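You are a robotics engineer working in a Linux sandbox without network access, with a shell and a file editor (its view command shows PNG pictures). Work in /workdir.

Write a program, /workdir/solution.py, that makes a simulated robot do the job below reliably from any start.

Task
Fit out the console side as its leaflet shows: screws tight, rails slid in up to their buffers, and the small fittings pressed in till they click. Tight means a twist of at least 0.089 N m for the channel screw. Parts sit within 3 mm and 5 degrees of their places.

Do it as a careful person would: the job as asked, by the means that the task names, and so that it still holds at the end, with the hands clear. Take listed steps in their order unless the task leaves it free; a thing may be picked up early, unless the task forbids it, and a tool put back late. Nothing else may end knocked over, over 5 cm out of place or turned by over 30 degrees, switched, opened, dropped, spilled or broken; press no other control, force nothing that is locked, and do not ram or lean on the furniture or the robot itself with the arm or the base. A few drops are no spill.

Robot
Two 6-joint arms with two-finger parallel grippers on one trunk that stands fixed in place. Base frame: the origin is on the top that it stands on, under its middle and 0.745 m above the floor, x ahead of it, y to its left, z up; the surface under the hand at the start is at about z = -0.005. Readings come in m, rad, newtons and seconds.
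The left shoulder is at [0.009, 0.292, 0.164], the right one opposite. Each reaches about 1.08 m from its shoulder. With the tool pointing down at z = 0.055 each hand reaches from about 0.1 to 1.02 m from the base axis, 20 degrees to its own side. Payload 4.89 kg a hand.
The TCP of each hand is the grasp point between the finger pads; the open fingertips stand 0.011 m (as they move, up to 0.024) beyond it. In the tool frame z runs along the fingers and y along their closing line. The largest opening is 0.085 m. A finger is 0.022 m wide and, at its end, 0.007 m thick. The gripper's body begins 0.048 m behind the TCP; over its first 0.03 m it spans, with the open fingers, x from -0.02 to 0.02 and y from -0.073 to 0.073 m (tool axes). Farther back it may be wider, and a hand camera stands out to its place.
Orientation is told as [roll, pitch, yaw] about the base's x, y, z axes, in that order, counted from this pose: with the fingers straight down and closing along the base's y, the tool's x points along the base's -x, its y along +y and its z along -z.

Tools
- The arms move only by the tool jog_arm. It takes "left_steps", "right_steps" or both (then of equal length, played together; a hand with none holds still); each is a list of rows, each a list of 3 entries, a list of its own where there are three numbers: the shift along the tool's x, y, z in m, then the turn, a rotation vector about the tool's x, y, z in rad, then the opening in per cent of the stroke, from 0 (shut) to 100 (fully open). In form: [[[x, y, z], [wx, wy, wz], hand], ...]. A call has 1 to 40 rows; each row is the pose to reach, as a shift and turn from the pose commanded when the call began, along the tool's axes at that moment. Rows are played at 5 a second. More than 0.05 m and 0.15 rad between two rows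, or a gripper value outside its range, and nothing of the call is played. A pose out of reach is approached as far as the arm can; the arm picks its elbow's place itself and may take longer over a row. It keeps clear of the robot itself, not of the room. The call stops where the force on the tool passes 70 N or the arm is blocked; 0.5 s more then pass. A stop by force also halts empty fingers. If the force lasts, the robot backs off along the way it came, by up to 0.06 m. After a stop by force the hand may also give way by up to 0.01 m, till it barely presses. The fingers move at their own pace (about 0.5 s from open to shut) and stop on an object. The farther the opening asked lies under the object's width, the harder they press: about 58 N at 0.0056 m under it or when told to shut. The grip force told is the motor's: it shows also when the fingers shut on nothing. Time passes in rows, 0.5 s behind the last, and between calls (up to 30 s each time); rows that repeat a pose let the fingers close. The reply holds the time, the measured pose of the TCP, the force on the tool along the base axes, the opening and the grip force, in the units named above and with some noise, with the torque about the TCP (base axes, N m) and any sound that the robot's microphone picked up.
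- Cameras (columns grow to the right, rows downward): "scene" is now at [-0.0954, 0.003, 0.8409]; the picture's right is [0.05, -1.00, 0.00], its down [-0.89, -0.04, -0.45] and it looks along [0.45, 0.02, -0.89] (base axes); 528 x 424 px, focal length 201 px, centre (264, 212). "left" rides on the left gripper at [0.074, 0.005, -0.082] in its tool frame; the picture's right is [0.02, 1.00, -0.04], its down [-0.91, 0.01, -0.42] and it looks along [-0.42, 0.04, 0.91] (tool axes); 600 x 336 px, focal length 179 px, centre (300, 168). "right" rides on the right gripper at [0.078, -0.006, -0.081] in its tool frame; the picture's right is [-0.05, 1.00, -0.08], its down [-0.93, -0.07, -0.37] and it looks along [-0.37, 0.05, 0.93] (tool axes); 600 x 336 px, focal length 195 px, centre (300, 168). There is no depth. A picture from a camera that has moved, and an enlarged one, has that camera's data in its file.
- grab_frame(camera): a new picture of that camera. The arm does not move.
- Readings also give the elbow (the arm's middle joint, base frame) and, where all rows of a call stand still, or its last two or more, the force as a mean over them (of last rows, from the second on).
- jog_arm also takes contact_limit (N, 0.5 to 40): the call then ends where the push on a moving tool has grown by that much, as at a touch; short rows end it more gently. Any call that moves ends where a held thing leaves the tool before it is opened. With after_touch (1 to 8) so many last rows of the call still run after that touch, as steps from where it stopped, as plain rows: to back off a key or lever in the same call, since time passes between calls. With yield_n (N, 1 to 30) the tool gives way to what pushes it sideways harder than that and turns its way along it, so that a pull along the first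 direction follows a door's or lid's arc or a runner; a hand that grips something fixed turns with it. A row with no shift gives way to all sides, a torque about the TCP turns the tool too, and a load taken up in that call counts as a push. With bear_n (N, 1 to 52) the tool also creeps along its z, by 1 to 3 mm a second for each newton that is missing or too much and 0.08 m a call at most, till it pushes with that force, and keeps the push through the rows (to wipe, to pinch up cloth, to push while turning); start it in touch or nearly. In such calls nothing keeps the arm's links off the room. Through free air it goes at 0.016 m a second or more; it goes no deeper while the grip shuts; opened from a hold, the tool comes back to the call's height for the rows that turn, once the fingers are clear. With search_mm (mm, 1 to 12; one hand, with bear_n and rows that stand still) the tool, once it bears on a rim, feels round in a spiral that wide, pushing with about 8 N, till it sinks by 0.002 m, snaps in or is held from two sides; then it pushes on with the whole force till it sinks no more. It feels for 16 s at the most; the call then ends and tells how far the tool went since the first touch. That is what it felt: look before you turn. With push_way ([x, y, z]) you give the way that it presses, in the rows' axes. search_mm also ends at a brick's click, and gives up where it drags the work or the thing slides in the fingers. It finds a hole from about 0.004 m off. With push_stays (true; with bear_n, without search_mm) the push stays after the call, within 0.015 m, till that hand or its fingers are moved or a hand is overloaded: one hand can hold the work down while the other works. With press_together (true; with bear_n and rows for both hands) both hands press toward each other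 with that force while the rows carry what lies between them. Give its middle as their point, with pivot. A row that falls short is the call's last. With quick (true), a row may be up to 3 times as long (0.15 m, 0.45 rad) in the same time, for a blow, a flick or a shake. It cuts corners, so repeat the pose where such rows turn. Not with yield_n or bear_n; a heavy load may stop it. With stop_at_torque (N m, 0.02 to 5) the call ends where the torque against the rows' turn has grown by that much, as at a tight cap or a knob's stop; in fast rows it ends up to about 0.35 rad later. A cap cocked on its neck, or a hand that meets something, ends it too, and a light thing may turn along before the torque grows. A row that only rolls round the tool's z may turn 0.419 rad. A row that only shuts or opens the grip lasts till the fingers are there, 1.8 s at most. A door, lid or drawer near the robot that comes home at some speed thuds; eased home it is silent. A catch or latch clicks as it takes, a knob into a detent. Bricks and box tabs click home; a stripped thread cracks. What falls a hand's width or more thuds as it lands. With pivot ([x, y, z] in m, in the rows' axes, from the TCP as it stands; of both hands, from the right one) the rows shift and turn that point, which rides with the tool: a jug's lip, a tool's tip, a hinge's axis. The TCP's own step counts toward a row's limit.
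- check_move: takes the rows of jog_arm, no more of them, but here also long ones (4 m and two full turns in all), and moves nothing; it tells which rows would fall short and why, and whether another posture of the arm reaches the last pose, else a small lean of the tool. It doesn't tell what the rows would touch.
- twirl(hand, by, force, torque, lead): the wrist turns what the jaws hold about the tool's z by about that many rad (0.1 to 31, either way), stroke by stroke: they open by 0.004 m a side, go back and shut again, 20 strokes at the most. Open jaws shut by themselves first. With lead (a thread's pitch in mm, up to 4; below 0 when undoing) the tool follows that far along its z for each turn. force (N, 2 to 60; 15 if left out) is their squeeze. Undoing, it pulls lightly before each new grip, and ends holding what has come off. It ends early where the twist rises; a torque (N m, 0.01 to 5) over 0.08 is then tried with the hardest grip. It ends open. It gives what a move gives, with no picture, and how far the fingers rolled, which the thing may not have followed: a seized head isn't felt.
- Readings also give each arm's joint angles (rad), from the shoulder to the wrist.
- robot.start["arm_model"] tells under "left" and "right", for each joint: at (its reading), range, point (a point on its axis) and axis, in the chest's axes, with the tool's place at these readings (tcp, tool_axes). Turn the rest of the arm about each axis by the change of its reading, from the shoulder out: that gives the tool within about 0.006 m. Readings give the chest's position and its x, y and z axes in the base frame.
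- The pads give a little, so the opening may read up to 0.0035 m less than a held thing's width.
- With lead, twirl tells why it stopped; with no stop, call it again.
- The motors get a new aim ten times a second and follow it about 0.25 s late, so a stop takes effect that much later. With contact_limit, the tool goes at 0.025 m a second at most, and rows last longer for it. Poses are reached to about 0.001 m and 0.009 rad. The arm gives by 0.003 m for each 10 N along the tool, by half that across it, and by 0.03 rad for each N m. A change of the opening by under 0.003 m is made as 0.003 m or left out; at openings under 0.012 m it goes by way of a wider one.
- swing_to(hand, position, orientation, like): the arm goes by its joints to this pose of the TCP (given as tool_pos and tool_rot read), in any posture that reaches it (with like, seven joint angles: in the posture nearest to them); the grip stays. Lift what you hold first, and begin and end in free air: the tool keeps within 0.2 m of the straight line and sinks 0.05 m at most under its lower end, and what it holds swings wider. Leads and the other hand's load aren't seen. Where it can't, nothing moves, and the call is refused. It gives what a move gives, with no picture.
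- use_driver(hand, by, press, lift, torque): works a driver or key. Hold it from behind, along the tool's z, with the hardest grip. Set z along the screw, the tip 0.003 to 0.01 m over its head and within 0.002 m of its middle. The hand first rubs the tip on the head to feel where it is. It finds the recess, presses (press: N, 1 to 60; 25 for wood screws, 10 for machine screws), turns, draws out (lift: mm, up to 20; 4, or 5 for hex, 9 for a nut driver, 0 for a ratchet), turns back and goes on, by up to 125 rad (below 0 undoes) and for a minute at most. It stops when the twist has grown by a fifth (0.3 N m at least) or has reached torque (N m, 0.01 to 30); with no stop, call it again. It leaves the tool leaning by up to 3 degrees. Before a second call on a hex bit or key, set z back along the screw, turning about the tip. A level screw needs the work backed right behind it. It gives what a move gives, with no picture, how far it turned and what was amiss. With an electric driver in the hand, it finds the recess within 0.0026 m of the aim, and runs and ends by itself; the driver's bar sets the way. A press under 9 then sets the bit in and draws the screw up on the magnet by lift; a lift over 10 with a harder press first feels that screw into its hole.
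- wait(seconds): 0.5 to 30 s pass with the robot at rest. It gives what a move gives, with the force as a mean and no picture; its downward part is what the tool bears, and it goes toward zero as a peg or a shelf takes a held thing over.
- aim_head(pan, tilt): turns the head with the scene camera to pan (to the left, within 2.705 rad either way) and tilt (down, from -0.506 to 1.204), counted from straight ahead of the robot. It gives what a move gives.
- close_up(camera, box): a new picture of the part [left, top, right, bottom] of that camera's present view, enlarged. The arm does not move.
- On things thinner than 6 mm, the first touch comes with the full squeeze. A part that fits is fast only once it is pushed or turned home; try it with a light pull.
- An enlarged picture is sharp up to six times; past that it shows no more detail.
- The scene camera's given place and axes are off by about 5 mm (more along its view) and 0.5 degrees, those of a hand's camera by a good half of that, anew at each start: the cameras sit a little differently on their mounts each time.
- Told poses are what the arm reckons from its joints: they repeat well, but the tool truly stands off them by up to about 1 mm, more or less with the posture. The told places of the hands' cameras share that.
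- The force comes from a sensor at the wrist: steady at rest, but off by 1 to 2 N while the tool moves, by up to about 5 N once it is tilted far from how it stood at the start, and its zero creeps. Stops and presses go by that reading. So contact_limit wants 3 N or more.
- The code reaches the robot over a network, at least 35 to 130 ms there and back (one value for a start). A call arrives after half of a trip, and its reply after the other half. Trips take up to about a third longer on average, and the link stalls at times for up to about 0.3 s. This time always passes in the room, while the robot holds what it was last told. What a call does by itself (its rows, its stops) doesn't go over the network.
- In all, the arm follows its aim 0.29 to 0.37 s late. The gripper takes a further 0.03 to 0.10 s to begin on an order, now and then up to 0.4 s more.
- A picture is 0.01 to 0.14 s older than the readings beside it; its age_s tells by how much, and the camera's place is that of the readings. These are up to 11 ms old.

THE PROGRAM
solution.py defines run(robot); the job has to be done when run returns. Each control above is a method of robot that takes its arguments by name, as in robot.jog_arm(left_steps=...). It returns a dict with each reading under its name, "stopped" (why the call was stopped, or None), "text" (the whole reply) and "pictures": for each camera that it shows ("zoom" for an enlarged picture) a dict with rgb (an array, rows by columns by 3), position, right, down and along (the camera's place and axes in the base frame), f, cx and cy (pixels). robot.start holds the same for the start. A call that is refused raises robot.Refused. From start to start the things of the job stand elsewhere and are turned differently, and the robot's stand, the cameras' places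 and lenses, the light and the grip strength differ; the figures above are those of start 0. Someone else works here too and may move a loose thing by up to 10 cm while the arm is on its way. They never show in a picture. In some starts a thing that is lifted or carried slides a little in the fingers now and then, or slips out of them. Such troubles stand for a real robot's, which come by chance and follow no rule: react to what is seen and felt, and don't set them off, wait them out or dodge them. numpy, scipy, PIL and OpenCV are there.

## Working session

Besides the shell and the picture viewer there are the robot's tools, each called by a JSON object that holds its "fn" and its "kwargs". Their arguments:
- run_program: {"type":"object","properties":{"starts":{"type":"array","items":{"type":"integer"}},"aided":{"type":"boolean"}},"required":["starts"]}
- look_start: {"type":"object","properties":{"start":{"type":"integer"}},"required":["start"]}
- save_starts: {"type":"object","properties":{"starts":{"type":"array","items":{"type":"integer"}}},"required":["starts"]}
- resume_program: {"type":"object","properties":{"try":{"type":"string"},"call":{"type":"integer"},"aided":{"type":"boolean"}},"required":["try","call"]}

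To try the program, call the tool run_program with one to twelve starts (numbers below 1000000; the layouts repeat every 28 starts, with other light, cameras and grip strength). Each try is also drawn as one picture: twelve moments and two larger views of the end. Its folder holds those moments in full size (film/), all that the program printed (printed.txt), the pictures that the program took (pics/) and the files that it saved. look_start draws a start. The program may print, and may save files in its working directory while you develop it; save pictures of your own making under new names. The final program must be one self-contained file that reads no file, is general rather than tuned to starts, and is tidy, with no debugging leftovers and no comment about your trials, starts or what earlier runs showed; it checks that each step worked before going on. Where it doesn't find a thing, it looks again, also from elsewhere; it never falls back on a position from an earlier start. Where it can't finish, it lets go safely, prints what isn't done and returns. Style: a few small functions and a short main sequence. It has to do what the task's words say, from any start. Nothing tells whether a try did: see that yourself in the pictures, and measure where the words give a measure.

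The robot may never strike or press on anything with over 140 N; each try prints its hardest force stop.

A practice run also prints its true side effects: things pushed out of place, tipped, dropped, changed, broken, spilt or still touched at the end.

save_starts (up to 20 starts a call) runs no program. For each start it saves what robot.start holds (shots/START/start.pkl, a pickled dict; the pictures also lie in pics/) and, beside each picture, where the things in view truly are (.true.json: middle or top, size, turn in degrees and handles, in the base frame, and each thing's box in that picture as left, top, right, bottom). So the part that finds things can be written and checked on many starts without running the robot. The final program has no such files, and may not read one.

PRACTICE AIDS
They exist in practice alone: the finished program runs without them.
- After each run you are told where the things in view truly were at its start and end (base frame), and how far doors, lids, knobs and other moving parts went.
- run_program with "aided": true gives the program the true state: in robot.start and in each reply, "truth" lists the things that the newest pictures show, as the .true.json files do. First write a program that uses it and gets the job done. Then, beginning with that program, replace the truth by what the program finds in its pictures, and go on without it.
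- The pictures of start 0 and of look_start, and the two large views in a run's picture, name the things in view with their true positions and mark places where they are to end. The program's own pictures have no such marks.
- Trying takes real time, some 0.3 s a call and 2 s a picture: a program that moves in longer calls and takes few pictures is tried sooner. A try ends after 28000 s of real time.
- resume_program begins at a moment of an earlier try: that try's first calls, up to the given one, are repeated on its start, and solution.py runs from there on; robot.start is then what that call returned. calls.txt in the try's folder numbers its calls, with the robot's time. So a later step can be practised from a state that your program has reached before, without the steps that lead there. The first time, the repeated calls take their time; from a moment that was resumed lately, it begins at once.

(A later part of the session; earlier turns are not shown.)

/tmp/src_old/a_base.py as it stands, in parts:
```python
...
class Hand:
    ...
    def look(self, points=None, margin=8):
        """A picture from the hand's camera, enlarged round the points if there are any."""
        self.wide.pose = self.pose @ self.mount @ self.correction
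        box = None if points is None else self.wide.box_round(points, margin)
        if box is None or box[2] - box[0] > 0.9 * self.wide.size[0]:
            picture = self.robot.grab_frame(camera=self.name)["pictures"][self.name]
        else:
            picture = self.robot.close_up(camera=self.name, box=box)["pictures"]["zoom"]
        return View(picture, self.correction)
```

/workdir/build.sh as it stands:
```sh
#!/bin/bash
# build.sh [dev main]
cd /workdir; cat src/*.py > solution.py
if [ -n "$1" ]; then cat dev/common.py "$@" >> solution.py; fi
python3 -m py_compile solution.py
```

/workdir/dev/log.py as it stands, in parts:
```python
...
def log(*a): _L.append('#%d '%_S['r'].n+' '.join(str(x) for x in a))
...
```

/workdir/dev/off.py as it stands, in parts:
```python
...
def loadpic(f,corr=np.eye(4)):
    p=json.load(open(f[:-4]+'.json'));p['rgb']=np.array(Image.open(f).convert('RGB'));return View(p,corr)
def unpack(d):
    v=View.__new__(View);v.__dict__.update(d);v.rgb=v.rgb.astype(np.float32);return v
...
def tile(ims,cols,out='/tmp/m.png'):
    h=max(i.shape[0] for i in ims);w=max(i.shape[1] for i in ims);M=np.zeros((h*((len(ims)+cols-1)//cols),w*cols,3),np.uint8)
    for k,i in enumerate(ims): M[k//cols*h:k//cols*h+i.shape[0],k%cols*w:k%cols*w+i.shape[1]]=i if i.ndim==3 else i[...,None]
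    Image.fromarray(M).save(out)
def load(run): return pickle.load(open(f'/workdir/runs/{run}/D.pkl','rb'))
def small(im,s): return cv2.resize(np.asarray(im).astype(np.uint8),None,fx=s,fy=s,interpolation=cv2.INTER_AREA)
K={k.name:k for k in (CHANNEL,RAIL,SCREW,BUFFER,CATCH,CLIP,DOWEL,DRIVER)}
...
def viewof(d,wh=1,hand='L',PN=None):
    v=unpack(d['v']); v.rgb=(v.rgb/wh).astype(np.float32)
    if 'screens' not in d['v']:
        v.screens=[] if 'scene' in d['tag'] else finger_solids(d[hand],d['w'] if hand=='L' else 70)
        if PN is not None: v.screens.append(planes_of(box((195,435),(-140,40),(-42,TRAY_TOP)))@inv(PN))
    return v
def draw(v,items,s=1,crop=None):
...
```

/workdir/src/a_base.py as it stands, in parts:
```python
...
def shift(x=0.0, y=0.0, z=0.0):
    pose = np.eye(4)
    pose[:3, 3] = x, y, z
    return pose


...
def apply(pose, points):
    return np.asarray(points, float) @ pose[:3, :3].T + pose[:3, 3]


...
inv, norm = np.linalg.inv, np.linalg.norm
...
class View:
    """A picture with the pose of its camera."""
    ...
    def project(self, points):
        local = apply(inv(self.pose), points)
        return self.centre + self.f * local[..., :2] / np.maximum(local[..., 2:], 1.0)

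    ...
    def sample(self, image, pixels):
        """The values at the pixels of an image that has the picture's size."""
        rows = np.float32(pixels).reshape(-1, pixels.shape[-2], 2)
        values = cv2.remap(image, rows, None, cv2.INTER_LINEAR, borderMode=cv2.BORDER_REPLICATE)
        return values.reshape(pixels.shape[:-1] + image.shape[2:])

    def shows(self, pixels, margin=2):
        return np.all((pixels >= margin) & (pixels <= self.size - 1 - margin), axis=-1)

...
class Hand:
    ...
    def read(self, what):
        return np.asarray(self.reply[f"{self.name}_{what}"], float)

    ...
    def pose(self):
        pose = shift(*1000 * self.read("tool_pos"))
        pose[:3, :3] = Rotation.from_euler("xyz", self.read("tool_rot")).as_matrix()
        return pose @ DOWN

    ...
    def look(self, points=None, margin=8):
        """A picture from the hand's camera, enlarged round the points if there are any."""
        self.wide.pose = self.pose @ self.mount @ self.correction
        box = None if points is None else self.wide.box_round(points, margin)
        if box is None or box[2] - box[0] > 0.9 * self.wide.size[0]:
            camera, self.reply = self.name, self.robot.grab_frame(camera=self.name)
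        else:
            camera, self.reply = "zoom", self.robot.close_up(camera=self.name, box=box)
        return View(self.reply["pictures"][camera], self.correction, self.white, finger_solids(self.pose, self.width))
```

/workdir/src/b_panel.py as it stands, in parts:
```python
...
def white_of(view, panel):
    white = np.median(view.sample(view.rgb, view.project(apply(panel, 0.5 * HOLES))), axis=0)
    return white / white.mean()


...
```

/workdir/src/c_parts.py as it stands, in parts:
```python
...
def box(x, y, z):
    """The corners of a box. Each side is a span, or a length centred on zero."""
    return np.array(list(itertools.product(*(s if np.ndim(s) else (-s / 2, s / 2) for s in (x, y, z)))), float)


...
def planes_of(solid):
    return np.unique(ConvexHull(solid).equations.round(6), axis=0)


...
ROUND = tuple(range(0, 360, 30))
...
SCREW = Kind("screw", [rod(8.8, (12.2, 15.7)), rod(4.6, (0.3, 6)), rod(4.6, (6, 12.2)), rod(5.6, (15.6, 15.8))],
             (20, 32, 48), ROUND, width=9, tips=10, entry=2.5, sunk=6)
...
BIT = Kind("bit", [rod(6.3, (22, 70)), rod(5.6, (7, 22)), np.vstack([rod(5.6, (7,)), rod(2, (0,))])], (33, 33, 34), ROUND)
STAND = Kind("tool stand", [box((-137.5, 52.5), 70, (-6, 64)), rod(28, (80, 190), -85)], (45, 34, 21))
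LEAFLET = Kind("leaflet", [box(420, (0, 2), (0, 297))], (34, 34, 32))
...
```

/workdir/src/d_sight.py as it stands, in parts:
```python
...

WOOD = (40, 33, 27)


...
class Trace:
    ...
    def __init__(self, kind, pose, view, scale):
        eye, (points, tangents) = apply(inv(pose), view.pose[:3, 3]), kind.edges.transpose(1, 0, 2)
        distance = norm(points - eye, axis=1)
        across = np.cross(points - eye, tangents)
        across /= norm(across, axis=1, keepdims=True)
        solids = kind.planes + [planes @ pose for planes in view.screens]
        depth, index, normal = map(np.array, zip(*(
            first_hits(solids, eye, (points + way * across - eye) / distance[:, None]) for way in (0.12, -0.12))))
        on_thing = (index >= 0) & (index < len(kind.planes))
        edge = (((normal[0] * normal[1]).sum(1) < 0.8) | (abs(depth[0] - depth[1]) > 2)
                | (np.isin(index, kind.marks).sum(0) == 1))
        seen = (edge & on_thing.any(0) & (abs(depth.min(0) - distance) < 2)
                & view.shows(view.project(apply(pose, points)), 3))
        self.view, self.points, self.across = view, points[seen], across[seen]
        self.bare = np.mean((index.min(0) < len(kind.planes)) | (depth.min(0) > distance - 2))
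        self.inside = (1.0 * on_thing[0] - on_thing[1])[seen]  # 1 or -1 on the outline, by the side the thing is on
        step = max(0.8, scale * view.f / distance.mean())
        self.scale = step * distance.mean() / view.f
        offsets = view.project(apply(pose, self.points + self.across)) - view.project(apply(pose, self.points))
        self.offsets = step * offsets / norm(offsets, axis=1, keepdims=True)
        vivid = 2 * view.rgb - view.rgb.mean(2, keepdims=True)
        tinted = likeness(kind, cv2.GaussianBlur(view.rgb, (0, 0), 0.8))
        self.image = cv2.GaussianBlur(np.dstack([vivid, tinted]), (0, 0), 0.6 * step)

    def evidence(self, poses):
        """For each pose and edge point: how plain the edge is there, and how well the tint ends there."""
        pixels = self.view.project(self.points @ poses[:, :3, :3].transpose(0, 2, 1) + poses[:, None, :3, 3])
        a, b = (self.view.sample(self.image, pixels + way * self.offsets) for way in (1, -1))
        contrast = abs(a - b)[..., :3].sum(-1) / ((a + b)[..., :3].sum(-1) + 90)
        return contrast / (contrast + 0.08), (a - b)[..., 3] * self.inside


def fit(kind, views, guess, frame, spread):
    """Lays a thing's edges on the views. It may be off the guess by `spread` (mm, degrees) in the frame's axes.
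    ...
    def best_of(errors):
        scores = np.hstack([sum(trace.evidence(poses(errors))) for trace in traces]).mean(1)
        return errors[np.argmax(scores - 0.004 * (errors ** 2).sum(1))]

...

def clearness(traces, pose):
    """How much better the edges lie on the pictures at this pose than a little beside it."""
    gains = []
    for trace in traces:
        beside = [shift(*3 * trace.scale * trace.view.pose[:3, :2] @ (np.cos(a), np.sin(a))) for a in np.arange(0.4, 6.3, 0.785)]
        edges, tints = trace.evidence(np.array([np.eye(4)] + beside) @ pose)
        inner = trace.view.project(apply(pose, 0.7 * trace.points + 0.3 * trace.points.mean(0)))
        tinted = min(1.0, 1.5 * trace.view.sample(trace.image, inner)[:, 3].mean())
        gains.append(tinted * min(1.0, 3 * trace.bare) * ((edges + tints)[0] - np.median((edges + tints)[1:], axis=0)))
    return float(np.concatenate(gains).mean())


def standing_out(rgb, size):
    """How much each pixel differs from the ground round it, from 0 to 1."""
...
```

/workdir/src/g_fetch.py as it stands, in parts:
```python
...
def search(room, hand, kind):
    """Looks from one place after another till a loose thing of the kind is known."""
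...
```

{"fn": "run_program", "kwargs": {"starts": [1,10], "aided": true}}

```text
start 1: the program ran to its end; ended at 12 s after 7 calls; force stops 0; side effects: none; picture: runs/025_start1/film.png
truly, at the start (base frame, m): runner channel middle [0.182, 0.4, 0.003], turned -87.0 degrees; runner rail middle [0.348, 0.404, 0.012], turned -99.0 degrees; runner channel middle [0.274, 0.405, 0.003], turned -94.0 degrees; runner rail middle [0.426, 0.404, 0.012], turned -85.0 degrees; runner buffer middle [0.281, -0.175, 0.017], turned -84.0 degrees; release catch middle [0.321, -0.199, 0.011], turned -91.0 degrees; panel clip middle [0.276, -0.258, 0.011], turned -1.0 degrees; runner buffer middle [0.266, -0.215, 0.017], turned -86.0 degrees; release catch middle [0.319, -0.289, 0.011], turned -91.0 degrees; panel clip middle [0.274, -0.323, 0.011], turned -1.0 degrees; electric cross screwdriver middle [0.509, -0.27, 0.149], turned -129.0 degrees; way bar (green end pushed in: it drives in; red: o middle [0.505, -0.267, 0.099], slid to 0.005 (shut -0.005, open 0.005); cross screwdriver middle [0.562, -0.205, 0.091], turned -129.0 degrees; electric cross screwdriver shaft middle [0.51, -0.27, 0.046], turned to 0.1 degrees (shut 0.0, open 360.0); tool block middle [0.537, -0.237, 0.025], turned -129.0 degrees; console side middle [0.307, 0.072, 0.023], turned -91.0 degrees
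truly, at the end (base frame, m): runner channel middle [0.182, 0.4, 0.003], turned -87.0 degrees; runner rail middle [0.348, 0.404, 0.012], turned -99.0 degrees; runner channel middle [0.274, 0.405, 0.003], turned -94.0 degrees; runner rail middle [0.426, 0.404, 0.012], turned -85.0 degrees; runner buffer middle [0.281, -0.175, 0.017], turned -84.0 degrees; release catch middle [0.321, -0.199, 0.011], turned -91.0 degrees; panel clip middle [0.276, -0.258, 0.011], turned -1.0 degrees; runner buffer middle [0.266, -0.215, 0.017], turned -86.0 degrees; release catch middle [0.319, -0.289, 0.011], turned -91.0 degrees; panel clip middle [0.274, -0.323, 0.011], turned -1.0 degrees; channel screw middle [0.23, -0.167, 0.008], turned -91.0 degrees; channel screw middle [0.229, -0.217, 0.008], turned -91.0 degrees; channel screw middle [0.227, -0.267, 0.008], turned -91.0 degrees; channel screw middle [0.226, -0.317, 0.008], turned -91.0 degrees; console side middle [0.307, 0.072, 0.023], turned -91.0 degrees; console side leaflet middle [0.582, 0.241, 0.123], turned -87.0 degrees
truly, parts that move: way bar (green end pushed in: it drives in; red: o slides from -5 (shut) to 5 (open) mm: 5 at the start, 5 to 5 on the way, 5 at the end; electric cross screwdriver shaft turns from 0 (shut) to 360 (open) degrees: 0.1 at the start, 0.1 to 0.1 on the way, 0.1 at the end
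#7 [camera], self.correction, self.white, finger_solids(self.pose, self.width))
                                                                                           ^^^^^^^^^
  File "solution.py", line 138, in pose
    pose = shift(*1000 * self.read("tool_pos"))
                         ~~~~~~~~~^^^^^^^^^^^^
  File "solution.py", line 134, in read
    return np.asarray(self.reply[f"{self.name}_{what}"], float)
                      ~~~~~~~~~~^^^^^^^^^^^^^^^^^^^^^^^
KeyError: 'right_tool_pos'

calls 7

start 10: the program ran to its end; ended at 12 s after 7 calls; force stops 0; side effects: none; picture: runs/025_start10/film.png
truly, at the start (base frame, m): runner channel middle [0.223, 0.373, 0.012], turned -102.0 degrees; runner rail middle [0.395, 0.355, 0.021], turned -90.0 degrees; runner channel middle [0.328, 0.355, 0.012], turned -95.0 degrees; runner rail middle [0.503, 0.328, 0.017], turned -95.0 degrees; runner buffer middle [0.286, -0.196, 0.025], turned -95.0 degrees; release catch middle [0.312, -0.239, 0.02], turned -96.0 degrees; panel clip middle [0.262, -0.295, 0.02], turned -6.0 degrees; runner buffer middle [0.267, -0.246, 0.025], turned -90.0 degrees; release catch middle [0.303, -0.329, 0.02], turned -96.0 degrees; panel clip middle [0.256, -0.359, 0.02], turned -6.0 degrees; electric cross screwdriver middle [0.453, -0.353, 0.158], turned -117.0 degrees; way bar (green end pushed in: it drives in; red: o middle [0.449, -0.351, 0.107], slid to 0.005 (shut -0.005, open 0.005); console side leaflet middle [0.623, 0.132, 0.131], turned -98.0 degrees; cross screwdriver middle [0.493, -0.279, 0.1], turned -117.0 degrees; electric cross screwdriver shaft middle [0.454, -0.353, 0.054], turned to 0.1 degrees (shut 0.0, open 360.0); tool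 block middle [0.474, -0.315, 0.034], turned -117.0 degrees
truly, at the end (base frame, m): runner channel middle [0.223, 0.373, 0.012], turned -102.0 degrees; runner rail middle [0.395, 0.355, 0.021], turned -90.0 degrees; runner channel middle [0.328, 0.355, 0.012], turned -95.0 degrees; runner rail middle [0.503, 0.328, 0.017], turned -95.0 degrees; runner buffer middle [0.286, -0.196, 0.025], turned -95.0 degrees; release catch middle [0.312, -0.239, 0.02], turned -96.0 degrees; panel clip middle [0.262, -0.295, 0.02], turned -6.0 degrees; runner buffer middle [0.267, -0.246, 0.025], turned -90.0 degrees; release catch middle [0.303, -0.329, 0.02], turned -96.0 degrees; panel clip middle [0.256, -0.359, 0.02], turned -6.0 degrees; channel screw middle [0.223, -0.2, 0.017], turned -96.0 degrees; channel screw middle [0.218, -0.25, 0.017], turned -96.0 degrees; console side middle [0.319, 0.031, 0.032], turned -96.0 degrees; console side leaflet middle [0.623, 0.132, 0.131], turned -98.0 degrees; cross screwdriver middle [0.493, -0.279, 0.1], turned -117.0 degrees; tool block middle [0.474, -0.315, 0.034], turned -117.0 degrees
truly, parts that move: way bar (green end pushed in: it drives in; red: o slides from -5 (shut) to 5 (open) mm: 5 at the start, 5 to 5 on the way, 5 at the end; electric cross screwdriver shaft turns from 0 (shut) to 360 (open) degrees: 0.1 at the start, 0.1 to 0.1 on the way, 0.1 at the end
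#7 [camera], self.correction, self.white, finger_solids(self.pose, self.width))
                                                                                           ^^^^^^^^^
  File "solution.py", line 138, in pose
    pose = shift(*1000 * self.read("tool_pos"))
                         ~~~~~~~~~^^^^^^^^^^^^
  File "solution.py", line 134, in read
    return np.asarray(self.reply[f"{self.name}_{what}"], float)
                      ~~~~~~~~~~^^^^^^^^^^^^^^^^^^^^^^^
KeyError: 'right_tool_pos'

calls 7
```

```bash
cd /workdir && cat > dev/sub.py <<'E'
def sub(f,*pairs):
    f='/workdir/'+f; s=open(f).read()
    for a,b in pairs:
        assert a in s,(f,a)
        s=s.replace(a,b)
    open(f,'w').write(s)
def subdef(f,name,new):
    "replace a top-level def/class by new text"
    import re
    f='/workdir/'+f; s=open(f).read()
    m=re.search(r'^(def|class) '+name+r'\b.*?(?=\n\n\n|\n*\Z)',s,re.S|re.M); assert m,name
    s=s[:m.start()]+new.strip('\n')+s[m.end():] if new.strip() else s[:m.start()]+s[m.end():].lstrip('\n')
    open(f,'w').write(s)
E
python3 - <<'E'
exec(open('/workdir/dev/sub.py').read())
sub('src/a_base.py',('''            camera, self.reply = self.name, self.robot.grab_frame(camera=self.name)
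        else:
            camera, self.reply = "zoom", self.robot.close_up(camera=self.name, box=box)
        return View(self.reply["pictures"][camera], ''','''            picture = self.robot.grab_frame(camera=self.name)["pictures"][self.name]
        else:
            picture = self.robot.close_up(camera=self.name, box=box)["pictures"]["zoom"]
        return View(picture, '''))
E
./build.sh dev/log.py
```

```text
(no output)
```

{"fn": "run_program", "kwargs": {"starts": [10], "aided": true}}

```text
start 10: the program ran to its end; ended at 299 s after 229 calls; force stops 0; side effects: none; picture: runs/026_start10/film.png
truly, at the start (base frame, m): runner channel middle [0.223, 0.373, 0.012], turned -102.0 degrees; runner rail middle [0.395, 0.355, 0.021], turned -90.0 degrees; runner channel middle [0.328, 0.355, 0.012], turned -95.0 degrees; runner rail middle [0.503, 0.328, 0.017], turned -95.0 degrees; runner buffer middle [0.286, -0.196, 0.025], turned -95.0 degrees; release catch middle [0.312, -0.239, 0.02], turned -96.0 degrees; panel clip middle [0.262, -0.295, 0.02], turned -6.0 degrees; runner buffer middle [0.267, -0.246, 0.025], turned -90.0 degrees; release catch middle [0.303, -0.329, 0.02], turned -96.0 degrees; panel clip middle [0.256, -0.359, 0.02], turned -6.0 degrees; electric cross screwdriver middle [0.453, -0.353, 0.158], turned -117.0 degrees; way bar (green end pushed in: it drives in; red: o middle [0.449, -0.351, 0.107], slid to 0.005 (shut -0.005, open 0.005); console side leaflet middle [0.623, 0.132, 0.131], turned -98.0 degrees; cross screwdriver middle [0.493, -0.279, 0.1], turned -117.0 degrees; electric cross screwdriver shaft middle [0.454, -0.353, 0.054], turned to 0.1 degrees (shut 0.0, open 360.0); tool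 block middle [0.474, -0.315, 0.034], turned -117.0 degrees
truly, at the end (base frame, m): runner channel middle [0.366, 0.048, 0.045], turned -95.0 degrees; runner rail middle [0.395, 0.355, 0.021], turned -90.0 degrees; runner channel middle [0.276, 0.057, 0.045], turned -96.0 degrees; runner rail middle [0.503, 0.328, 0.017], turned -95.0 degrees; runner buffer middle [0.286, -0.196, 0.025], turned -95.0 degrees; release catch middle [0.312, -0.239, 0.02], turned -96.0 degrees; panel clip middle [0.262, -0.295, 0.02], turned -6.0 degrees; runner buffer middle [0.267, -0.246, 0.025], turned -90.0 degrees; release catch middle [0.303, -0.329, 0.02], turned -96.0 degrees; panel clip middle [0.256, -0.359, 0.02], turned -6.0 degrees; channel screw middle [0.283, 0.126, 0.048], turned -118.0 degrees; channel screw middle [0.213, -0.299, 0.017], turned -96.0 degrees; electric cross screwdriver middle [0.453, -0.353, 0.158], turned -117.0 degrees; cross screwdriver middle [0.493, -0.279, 0.1], turned -117.0 degrees; tool block middle [0.474, -0.315, 0.034], turned -117.0 degrees; console side middle [0.319, 0.031, 0.032], turned -96.0 degrees
truly, parts that move: way bar (green end pushed in: it drives in; red: o slides from -5 (shut) to 5 (open) mm: 5 at the start, 5 to 5 on the way, 5 at the end; electric cross screwdriver shaft turns from 0 (shut) to 360 (open) degrees: 0.1 at the start, 0.1 to 0.1 on the way, 0.1 at the end
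#156 TROUBLE the screw is not in its place
#172 TROUBLE the left arm does not get to its aim
#193 TROUBLE the left arm does not get to its aim
#206 not taken screw w19.2 False
#221 TROUBLE the left arm does not get to its aim
Stopped: the left arm does not get to its aim. Not done: the fitting of each screw, buffer, rail, catch, clip, dowel.
calls 229
```

```bash
cd /workdir && cut -c1-230 runs/026_start10/log.txt | head -75
```

```text
#28 cal right [318.5 30.8 40.7 0.0 0.0 -95.6] [6.6 5.3 0.4 0.0 0.0 -0.6] [1.08 1.   0.92]
#31  find leaflet 0.16[-44 489] 0.13[-51 -152] 0.11[-127 451]
#32  find driver 0.30[369 171] 0.30[369 171] 0.30[369 171]
#57 cal left [318.6 30.6 40.7 0.0 0.0 -95.6] [0.2 0.1 0.0 0.0 0.0 -0.0] [1.01 1.02 0.97]
#60  find buffer 0.33[281 -24] 0.24[230 -11]
#60  find catch 0.26[270 20] 0.25[360 20]
#60  find clip 0.22[157 -123] 0.12[395 -24] 0.09[158 -57]
#60  find screw 0.23[340 -73] 0.22[290 -72] 0.20[240 -73] 0.19[390 -73] 0.17[205 -132] 0.12[425 31] 0.11[284 -13] 0.10[286 -33] 0.10[284 -13]
#60  find dowel 0.21[208 -120] 0.19[168 80] 0.19[421 -130] 0.16[163 -142] 0.14[110 -130] 0.13[414 -116] 0.11[334 -115] 0.11[159 -137] 0.10[374 -115]
#63  find rail 0.23[-330 45] 0.14[-314 152]
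#63  find channel 0.21[-323 -22]
#64 PLAN channel at [-323 -22 -33 0 0 1] hold [10 0 24 0 0 0] seat [-21 -45 0]
#67   spot channel 0.19 [-0.3 0.1 0.0 0.0 0.0 -0.0] true[0.0 -0.0 0.6 -0.1]t0
#67   spot channel 0.21 [0.4 0.0 -1.0 0.2 -1.0 0.0] true[-0.3 -0.0 1.6 -0.2]t0
#69   spot channel 0.21 [-0.5 -0.2 0.0 0.0 0.0 0.0] true[0.2 0.2 1.6 -0.2]t0
#69   spot channel 0.21 [-0.0 0.1 -0.3 0.2 -0.1 0.0] true[0.2 0.1 1.8 -0.2]t0
#70    jog l [-315.0 -21.7 -9.2] F [-0 0 -0] w55.2 cont=10 
#76   check_load channel 0.16 [1.0 0.0 -0.7 0.0 1.4 -0.0] true[-1.1 0.3 1.9 -0.4]t2
#78    jog l [-20.7 -44.8 2.3] F [-0 -1 -1] w44.8 cont=5 
#78    height 1.0
#85   inspect channel 0.15 [-0.8 0.7 -1.1 0.0 0.0 -0.1] true[-0.3 -0.7 1.6 -0.3]t0
#88  find channel
#91  find channel 0.18[-331 -128]
#117 PLAN channel at [-331 -128 -33 0 0 -7] hold [61 0 25 0 30 0] seat [-21 45 0]
#120   spot channel 0.21 [-1.0 0.0 -0.0 0.0 0.0 0.1] true[0.7 -0.4 0.6 0.1]t0
#120   spot channel 0.21 [-0.0 -0.1 -0.4 -0.9 -0.0 -0.1] true[0.8 -0.4 1.0 0.2]t0
#122   spot channel 0.22 [0.2 0.2 0.0 0.0 -0.0 0.0] true[0.6 -0.5 1.0 0.1]t0
#122   spot channel 0.21 [0.1 -0.1 -0.5 -0.6 -0.1 0.0] true[0.5 -0.5 1.5 0.1]t0
#123    jog l [-271.7 -133.5 -9.0] F [1 0 -1] w55.2 cont=10 
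#129   check_load channel 0.17 [0.1 0.0 0.4 -0.0 0.1 0.0] true[-0.8 0.1 1.0 -0.3]t1
#131    jog l [-21.0 45.3 1.8] F [1 0 -1] w45.2 cont=5 
#131    height 0.3
#138   inspect channel 0.15 [-1.2 0.7 -0.8 -0.0 -0.0 -0.2] true[0.2 -0.2 1.3 -0.2]t0
#139 PLAN screw at [240 -73 -32 0 0 15] hold [0 0 34 0 0 0] seat [-91 -45 0]
#142   spot screw 0.41 [-0.6 0.1 0.0 0.0 0.0 -0.0] true[-0.7 0.2 0.3]t0
#144   spot screw 0.47 [0.1 0.0 0.0 0.0 0.0 -0.0] true[-0.7 0.2 0.3]t0
#145    jog l [239.7 -71.8 2.5] F [-1 -0 -0] w19.2 cont=10 
#151   check_load screw 0.14 [0.5 -0.0 -0.1 -0.0 -2.2 -0.0] true[-0.5 0.0 0.8]t1
#153    jog l [-91.1 -44.8 -0.5] F [0 0 -3] w8.8 cont=5 stopped in row 7 (left hand): touch
#153    height -0.5
#153    height -0.5
#156   inspect screw 0.12 [0.0 -0.0 -0.4 0.0 0.0 0.0] true[-0.5 0.3 -0.3]t0
#156 !! TROUBLE the screw is not in its place
#159 PLAN screw at [290 -72 -32 0 0 15] hold [0 0 34 0 0 0] seat [-91 -45 0]
#162   spot screw 0.42 [-0.7 0.0 0.0 0.0 0.0 -0.0] true[-0.5 -0.0 0.3]t0
#164   spot screw 0.46 [-0.2 -0.1 0.0 0.0 0.0 -0.0] true[-0.4 0.1 0.3]t0
#165    jog l [289.3 -74.6 1.8] F [0 1 -0] w18.8 cont=10 
#171   check_load screw 0.08 [0.2 -0.0 -0.2 -0.0 -0.7 0.0] true[-0.5 0.4 -0.1]t6
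#172 !! TROUBLE the left arm does not get to its aim
#177    jog l [289.1 -73.0 -32.2] F [-0 -1 -1] w8.8 cont=6 
#180 PLAN screw at [289 -73 -32 0 0 15] hold [0 0 34 0 0 0] seat [-91 -45 0]
#183   spot screw 0.42 [-0.1 -0.5 0.0 0.0 0.0 -0.0] true[-0.2 0.6 0.3]t0
#185   spot screw 0.46 [-0.3 -0.0 0.0 0.0 0.0 -0.0] true[0.0 0.6 0.3]t0
#186    jog l [289.3 -73.1 1.7] F [-1 -0 -0] w19.6 cont=10 
#192   check_load screw 0.07 [0.7 0.0 -0.5 0.0 -3.0 0.0] true[-1.4 -0.7 -15.0]t0
#193 !! TROUBLE the left arm does not get to its aim
#198    jog l [289.5 -73.7 -26.7] F [1 0 0] w9.2 cont=6 stopped in row 6 (left hand): touch
#201 PLAN screw at [289 -73 -32 0 0 15] hold [0 0 34 0 0 0] seat [-91 -45 0]
#204   spot screw 0.13 [-1.8 1.9 0.0 0.0 0.0 -0.0] true[4.6 3.3 1.3]t71
#206   spot screw 0.10 [2.7 -1.8 0.0 0.0 0.0 -0.0] true[1.9 5.1 1.3]t71
#206 !! not taken screw w19.2 False
#208 PLAN screw at [340 -73 -32 0 0 15] hold [0 0 34 0 0 0] seat [-91 -45 0]
#211   spot screw 0.42 [-0.5 0.3 0.0 0.0 0.0 -0.0] true[-0.1 0.7 0.3]t0
#213   spot screw 0.47 [-0.4 -0.2 0.0 0.0 0.0 -0.0] true[0.2 0.9 0.3]t0
#214    jog l [339.0 -72.5 2.1] F [0 0 -1] w19.2 cont=10 
#220   check_load screw 0.12 [0.8 0.0 -0.1 -0.0 -3.2 0.0] true[-0.4 0.0 -0.1]t0
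#221 !! TROUBLE the left arm does not get to its aim
#226    jog l [338.6 -72.8 -32.1] F [-1 -1 -1] w8.8 cont=6 
```

```bash
cd /workdir && cat >> dev/off.py <<'E'
K.update({k.name:k for k in (BIT,STAND,LEAFLET)})
def V(d,i=0):
    x=dict(d['v'][i]); x['rgb']=cv2.imdecode(x['rgb'],1); return unpack(x)
def at(D,n,kind=None): return [d for d in D if d.get('n')==n and kind in(None,d['kind'])][-1]
E
cat > /tmp/a.py <<'E'
exec(open('/workdir/dev/off.py').read())
D=load('026_start10')
tile([small(V(at(D,31)).rgb,.79)]+[V(at(D,n)).rgb.astype(np.uint8) for n in (60,63,88)]+[draw(V(at(D,n)),[(SCREW,at(D,n)['P'])]) for n in (156,151)],2)
E
python3 /tmp/a.py
```

```text
(no output)
```

View /tmp/m.png

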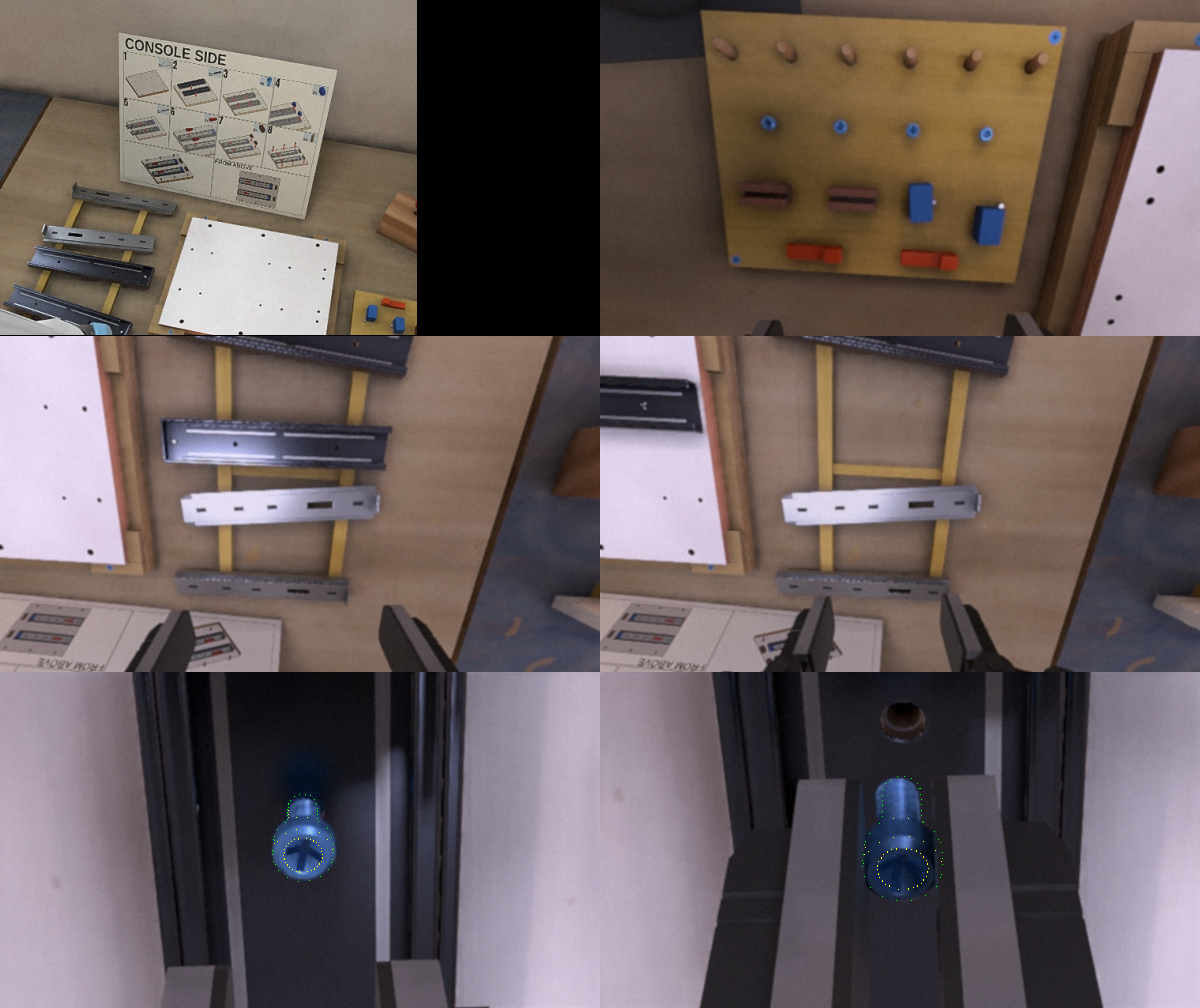

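```bash
cd /workdir && ls runs/026_start10/pics | grep png | head -30 | tr '\n' ' '; cat > /tmp/a.py <<'E'
exec(open('/workdir/dev/off.py').read())
import os
D=load('026_start10'); PN=[d for d in D if d['tag']=='cal'][1]['PN']
for f in sorted(glob.glob('runs/026_start10/pics/*.png'))[3:42]:
    v=loadpic(f); px=v.project(apply(PN,[(x,y,0) for x in range(-140,141,7) for y in (-90,-80,-15,0,15,80,90)])); px=px[v.shows(px)]
    if len(px)<5: continue
    c=np.percentile(v.sample(v.rgb,px),60,axis=0); m=v.rgb.mean((0,1)); print(os.path.basename(f),c.round(),c/c.mean(),'mean',m.round(),m/m.mean())
E
python3 /tmp/a.py
```

```text
000_left.png 000_right.png 000_scene.png 001_scene.png 002_zoom.png 008_right.png 012_right.png 015_right.png 019_right.png 022_right.png 026_right.png 029_right.png 033_right.png 036_scene.png 037_zoom.png 038_zoom.png 043_left.png 047_left.png 050_left.png 054_left.png 057_left.png 061_left.png 064_left.png 068_left.png 071_zoom.png 076_zoom.png 081_zoom.png 083_left.png 092_left.png 102_zoom.png 001_scene.png [244. 238. 254.] [0.99 0.97 1.04] mean [127. 122. 123.] [1.03 0.98 0.99]
002_zoom.png [205. 199. 215.] [0.99 0.97 1.04] mean [154. 144. 146.] [1.04 0.97 0.98]
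008_right.png [248. 235. 220.] [1.06 1.   0.94] mean [148. 131. 111.] [1.14 1.01 0.85]
012_right.png [254. 254. 251.] [1.   1.   0.99] mean [172. 157. 137.] [1.11 1.01 0.88]
015_right.png [254. 247. 232.] [1.04 1.01 0.95] mean [154. 141. 125.] [1.1  1.01 0.9 ]
019_right.png [255. 255. 254.] [1. 1. 1.] mean [173. 159. 142.] [1.1 1.  0.9]
022_right.png [254. 248. 233.] [1.03 1.01 0.95] mean [150. 135. 114.] [1.13 1.02 0.86]
026_right.png [230. 217. 202.] [1.06 1.   0.93] mean [162. 147. 129.] [1.11 1.01 0.88]
029_right.png [241. 228. 213.] [1.06 1.   0.94] mean [162. 147. 127.] [1.11 1.01 0.87]
033_right.png [248. 235. 220.] [1.06 1.   0.94] mean [166. 152. 134.] [1.1  1.01 0.89]
036_scene.png [240. 234. 251.] [0.99 0.97 1.04] mean [129. 121. 122.] [1.04 0.98 0.98]
037_zoom.png [219. 213. 231.] [0.99 0.96 1.04] mean [136. 124. 121.] [1.07 0.98 0.95]
038_zoom.png [231. 224. 241.] [1.   0.96 1.04] mean [120. 105.  96.] [1.12 0.98 0.9 ]
043_left.png [191. 196. 187.] [1.   1.02 0.98] mean [122. 117. 101.] [1.08 1.03 0.89]
047_left.png [190. 196. 187.] [1.   1.02 0.98] mean [131. 129. 115.] [1.05 1.03 0.92]
050_left.png [190. 195. 187.] [1.   1.02 0.98] mean [127. 125. 113.] [1.04 1.03 0.93]
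054_left.png [210. 220. 211.] [0.98 1.03 0.99] mean [137. 136. 123.] [1.04 1.03 0.93]
057_left.png [218. 228. 219.] [0.98 1.03 0.99] mean [134. 130. 114.] [1.06 1.04 0.9 ]
061_left.png [200. 209. 200.] [0.98 1.03 0.99] mean [131. 130. 118.] [1.03 1.03 0.94]
064_left.png [198. 204. 195.] [0.99 1.02 0.98] mean [133. 131. 117.] [1.05 1.03 0.92]
068_left.png [204. 210. 201.] [0.99 1.02 0.98] mean [146. 145. 131.] [1.04 1.03 0.93]
071_zoom.png [188. 176. 182.] [1.03 0.97 1.  ] mean [106.  86.  66.] [1.23 1.01 0.76]
076_zoom.png [234. 223. 234.] [1.01 0.97 1.02] mean [125. 112. 106.] [1.1  0.98 0.93]
092_left.png [182. 190. 184.] [0.98 1.02 0.99] mean [119. 119. 107.] [1.03 1.03 0.93]
102_zoom.png [213. 200. 211.] [1.02 0.96 1.02] mean [146. 134. 132.] [1.06 0.97 0.96]
106_zoom.png [224. 214. 225.] [1.01 0.97 1.02] mean [120. 106.  98.] [1.11 0.98 0.91]
109_zoom.png [233. 223. 234.] [1.01 0.97 1.02] mean [118. 103.  93.] [1.13 0.98 0.89]
150_left.png [166. 171. 166.] [0.99 1.02 0.99] mean [117. 116. 104.] [1.04 1.03 0.92]
160_left.png [167. 172. 166.] [0.99 1.02 0.98] mean [117. 116. 103.] [1.05 1.03 0.92]
174_zoom.png [178. 170. 179.] [1.01 0.97 1.02] mean [92. 88. 94.] [1.01 0.96 1.03]
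180_zoom.png [173. 162. 168.] [1.03 0.97 1.  ] mean [101.  96. 104.] [1.01 0.96 1.03]
```

```bash
cd /workdir && python3 - <<'E'
exec(open('/workdir/dev/sub.py').read())
subdef('src/d_sight.py','clearness','''
def clearness(traces, pose):
    """How much better the edges lie on the pictures at this pose than a little beside it."""
    gains = []
    for trace in traces:
        beside = [shift(*BESIDE * trace.scale * trace.view.pose[:3, :2] @ (np.cos(a), np.sin(a)))
                  for a in np.arange(8) * np.pi / 4]
        edges, tints = trace.evidence(np.array([np.eye(4)] + beside) @ pose)
        inner = trace.view.project(apply(pose, 0.7 * trace.points + 0.3 * trace.points.mean(0)))
        tinted = min(1.0, 1.5 * trace.view.sample(trace.image, inner)[:, 3].mean())
        gains.append(tinted * min(1.0, 3 * trace.bare) * ((edges + tints)[0] - np.median((edges + tints)[1:], axis=0)))
    return float(np.concatenate(gains).mean())
''')
sub('src/d_sight.py',('step = max(0.8, scale','step = max(MINSTEP, scale'),('WOOD = (40, 33, 27)','WOOD = (40, 33, 27)\nBESIDE, MINSTEP = 3, 0.8'))
E
cat > dev/bench.py <<'E'
exec(open('/workdir/dev/off.py').read())
def cases():
    C=[]
    for r in ('024_start1','024_start12','024_start4'):
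        D=load(r); c=[d for d in D if d['tag']=='cal'][0]; PN=c['PN']; wh=white_of(loadpic(glob.glob(f'/workdir/runs/{r}/pics/002_zoom.png')[0]),c['P0']); seen={}
        for d in D:
            if d['tag'] not in('pre','held','done') or (d['tag']!='pre' and d['kind']=='buffer' and d['w']<5) : continue
            k=K[d['kind']]; key=(d['tag'],k); seen[key]=seen.get(key,0)+1
            if seen[key]!=2: continue
            v=viewof(d,wh,PN=PN); v.screens.append(planes_of(box(300,240,(-18,0)))@inv(PN))
            C.append((d['tag'],k,v,d['P'] if d['tag']=='pre' else d['L']@d['H'] if d['tag']=='held' else d['S']))
    seen={}
    for d in load('026_start10'):
        t={'spot':'pre','check_load':'held','inspect':'done'}.get(d['tag']); 
        if t and d['n']<160 and d['n'] not in seen:
            seen[d['n']]=1; v=V(d); v.rgb*=np.float32([1.01/.99,1.02/.97,.97/1.04]) if v.f>260 else 1; C.append((t,K[d['kind']],v,d['P']))
    return C
C=cases()
for BESIDE,MINSTEP in ((3,.8),(4.5,1.2),(6,1.0)):
    R={}
    for t,k,v,P in C:
        sp={'pre':(3,3,0,0,0,0 if k.turns==ROUND else 3),'held':(3*k.long,0,4,0,6,0),'done':(2,2,0,0,0,0)}[t]
        q=fit(k,[v],P,P@shift(*k.middle),sp)[1]
        f=[] if t=='held' else [fit(k,[v],G,G,(4,4,0,0,0,5))[1] for G in [P@shift(*o) for o in (((60,0),(0,35),(0,-35)) if k.long else ((0,24),(0,-24),(24+k.bounds[1][0],0)))]]
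        R.setdefault((k.name,t),[]).append((q,max(f,default=0)))
    print(BESIDE,MINSTEP,' | '.join('%s %s %.2f/%.2f'%(*key,min(x[0] for x in R[key]),max(x[1] for x in R[key])) for key in sorted(R)))
E
python3 dev/bench.py
```

```text
3 0.8 buffer done 0.71/0.77 | buffer held 0.46/0.00 | buffer pre 0.91/0.97 | catch done 0.53/0.44 | catch held 0.48/0.00 | catch pre 0.66/0.76 | channel done 0.14/0.21 | channel held 0.15/0.00 | channel pre 0.21/0.22 | clip done 0.52/0.67 | clip held 0.50/0.00 | clip pre 0.56/0.69 | dowel done 0.49/0.41 | dowel held 0.14/0.00 | dowel pre 0.25/0.26 | rail done 0.19/0.13 | rail held 0.28/0.00 | rail pre 0.44/0.22 | screw done 0.12/0.17 | screw held 0.15/0.00 | screw pre 0.32/0.41
4.5 1.2 buffer done 0.91/0.99 | buffer held 0.63/0.00 | buffer pre 1.18/1.21 | catch done 0.78/0.66 | catch held 0.71/0.00 | catch pre 0.83/0.96 | channel done 0.19/0.14 | channel held 0.16/0.00 | channel pre 0.22/0.16 | clip done 0.73/0.85 | clip held 0.65/0.00 | clip pre 0.73/0.81 | dowel done 0.60/0.52 | dowel held 0.28/0.00 | dowel pre 0.31/0.31 | rail done 0.24/0.12 | rail held 0.38/0.00 | rail pre 0.54/0.30 | screw done 0.21/0.23 | screw held 0.18/0.00 | screw pre 0.35/0.48
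6 1.0 buffer done 0.95/1.04 | buffer held 0.69/0.00 | buffer pre 1.23/1.26 | catch done 0.83/0.71 | catch held 0.80/0.00 | catch pre 0.88/1.01 | channel done 0.22/0.17 | channel held 0.20/0.00 | channel pre 0.24/0.18 | clip done 0.78/0.89 | clip held 0.72/0.00 | clip pre 0.77/0.84 | dowel done 0.66/0.56 | dowel held 0.33/0.00 | dowel pre 0.37/0.39 | rail done 0.25/0.11 | rail held 0.37/0.00 | rail pre 0.55/0.28 | screw done 0.23/0.27 | screw held 0.21/0.00 | screw pre 0.40/0.50
```

```bash
cd /workdir && python3 - <<'E'
exec(open('/workdir/dev/sub.py').read())
sub('src/d_sight.py',('np.argmax(scores - 0.004 * (errors ** 2).sum(1))','np.argmax(scores - 0.004 * (errors ** 2).sum(1) - (abs(errors) > 2.5).sum(1))'))
sub('dev/bench.py',('((3,.8),(4.5,1.2),(6,1.0))','((6,1.0),(8,1.2))'))
E
python3 dev/bench.py
```

```text
6 1.0 buffer done 0.95/0.16 | buffer held 0.69/0.00 | buffer pre 1.23/0.19 | catch done 0.83/0.38 | catch held 0.80/0.00 | catch pre 0.88/0.45 | channel done 0.22/0.17 | channel held 0.20/0.00 | channel pre 0.24/0.18 | clip done 0.70/0.34 | clip held 0.72/0.00 | clip pre 0.77/0.34 | dowel done 0.66/0.07 | dowel held 0.33/0.00 | dowel pre 0.37/0.16 | rail done 0.25/0.11 | rail held 0.37/0.00 | rail pre 0.55/0.23 | screw done 0.23/0.09 | screw held 0.21/0.00 | screw pre 0.40/0.13
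8 1.2 buffer done 0.97/0.17 | buffer held 0.74/0.00 | buffer pre 1.25/0.19 | catch done 0.81/0.39 | catch held 0.85/0.00 | catch pre 0.93/0.46 | channel done 0.29/0.26 | channel held 0.26/0.00 | channel pre 0.38/0.27 | clip done 0.71/0.35 | clip held 0.75/0.00 | clip pre 0.78/0.34 | dowel done 0.70/0.08 | dowel held 0.29/0.00 | dowel pre 0.39/0.17 | rail done 0.23/0.13 | rail held 0.39/0.00 | rail pre 0.61/0.26 | screw done 0.32/0.09 | screw held 0.26/0.00 | screw pre 0.49/0.15
```

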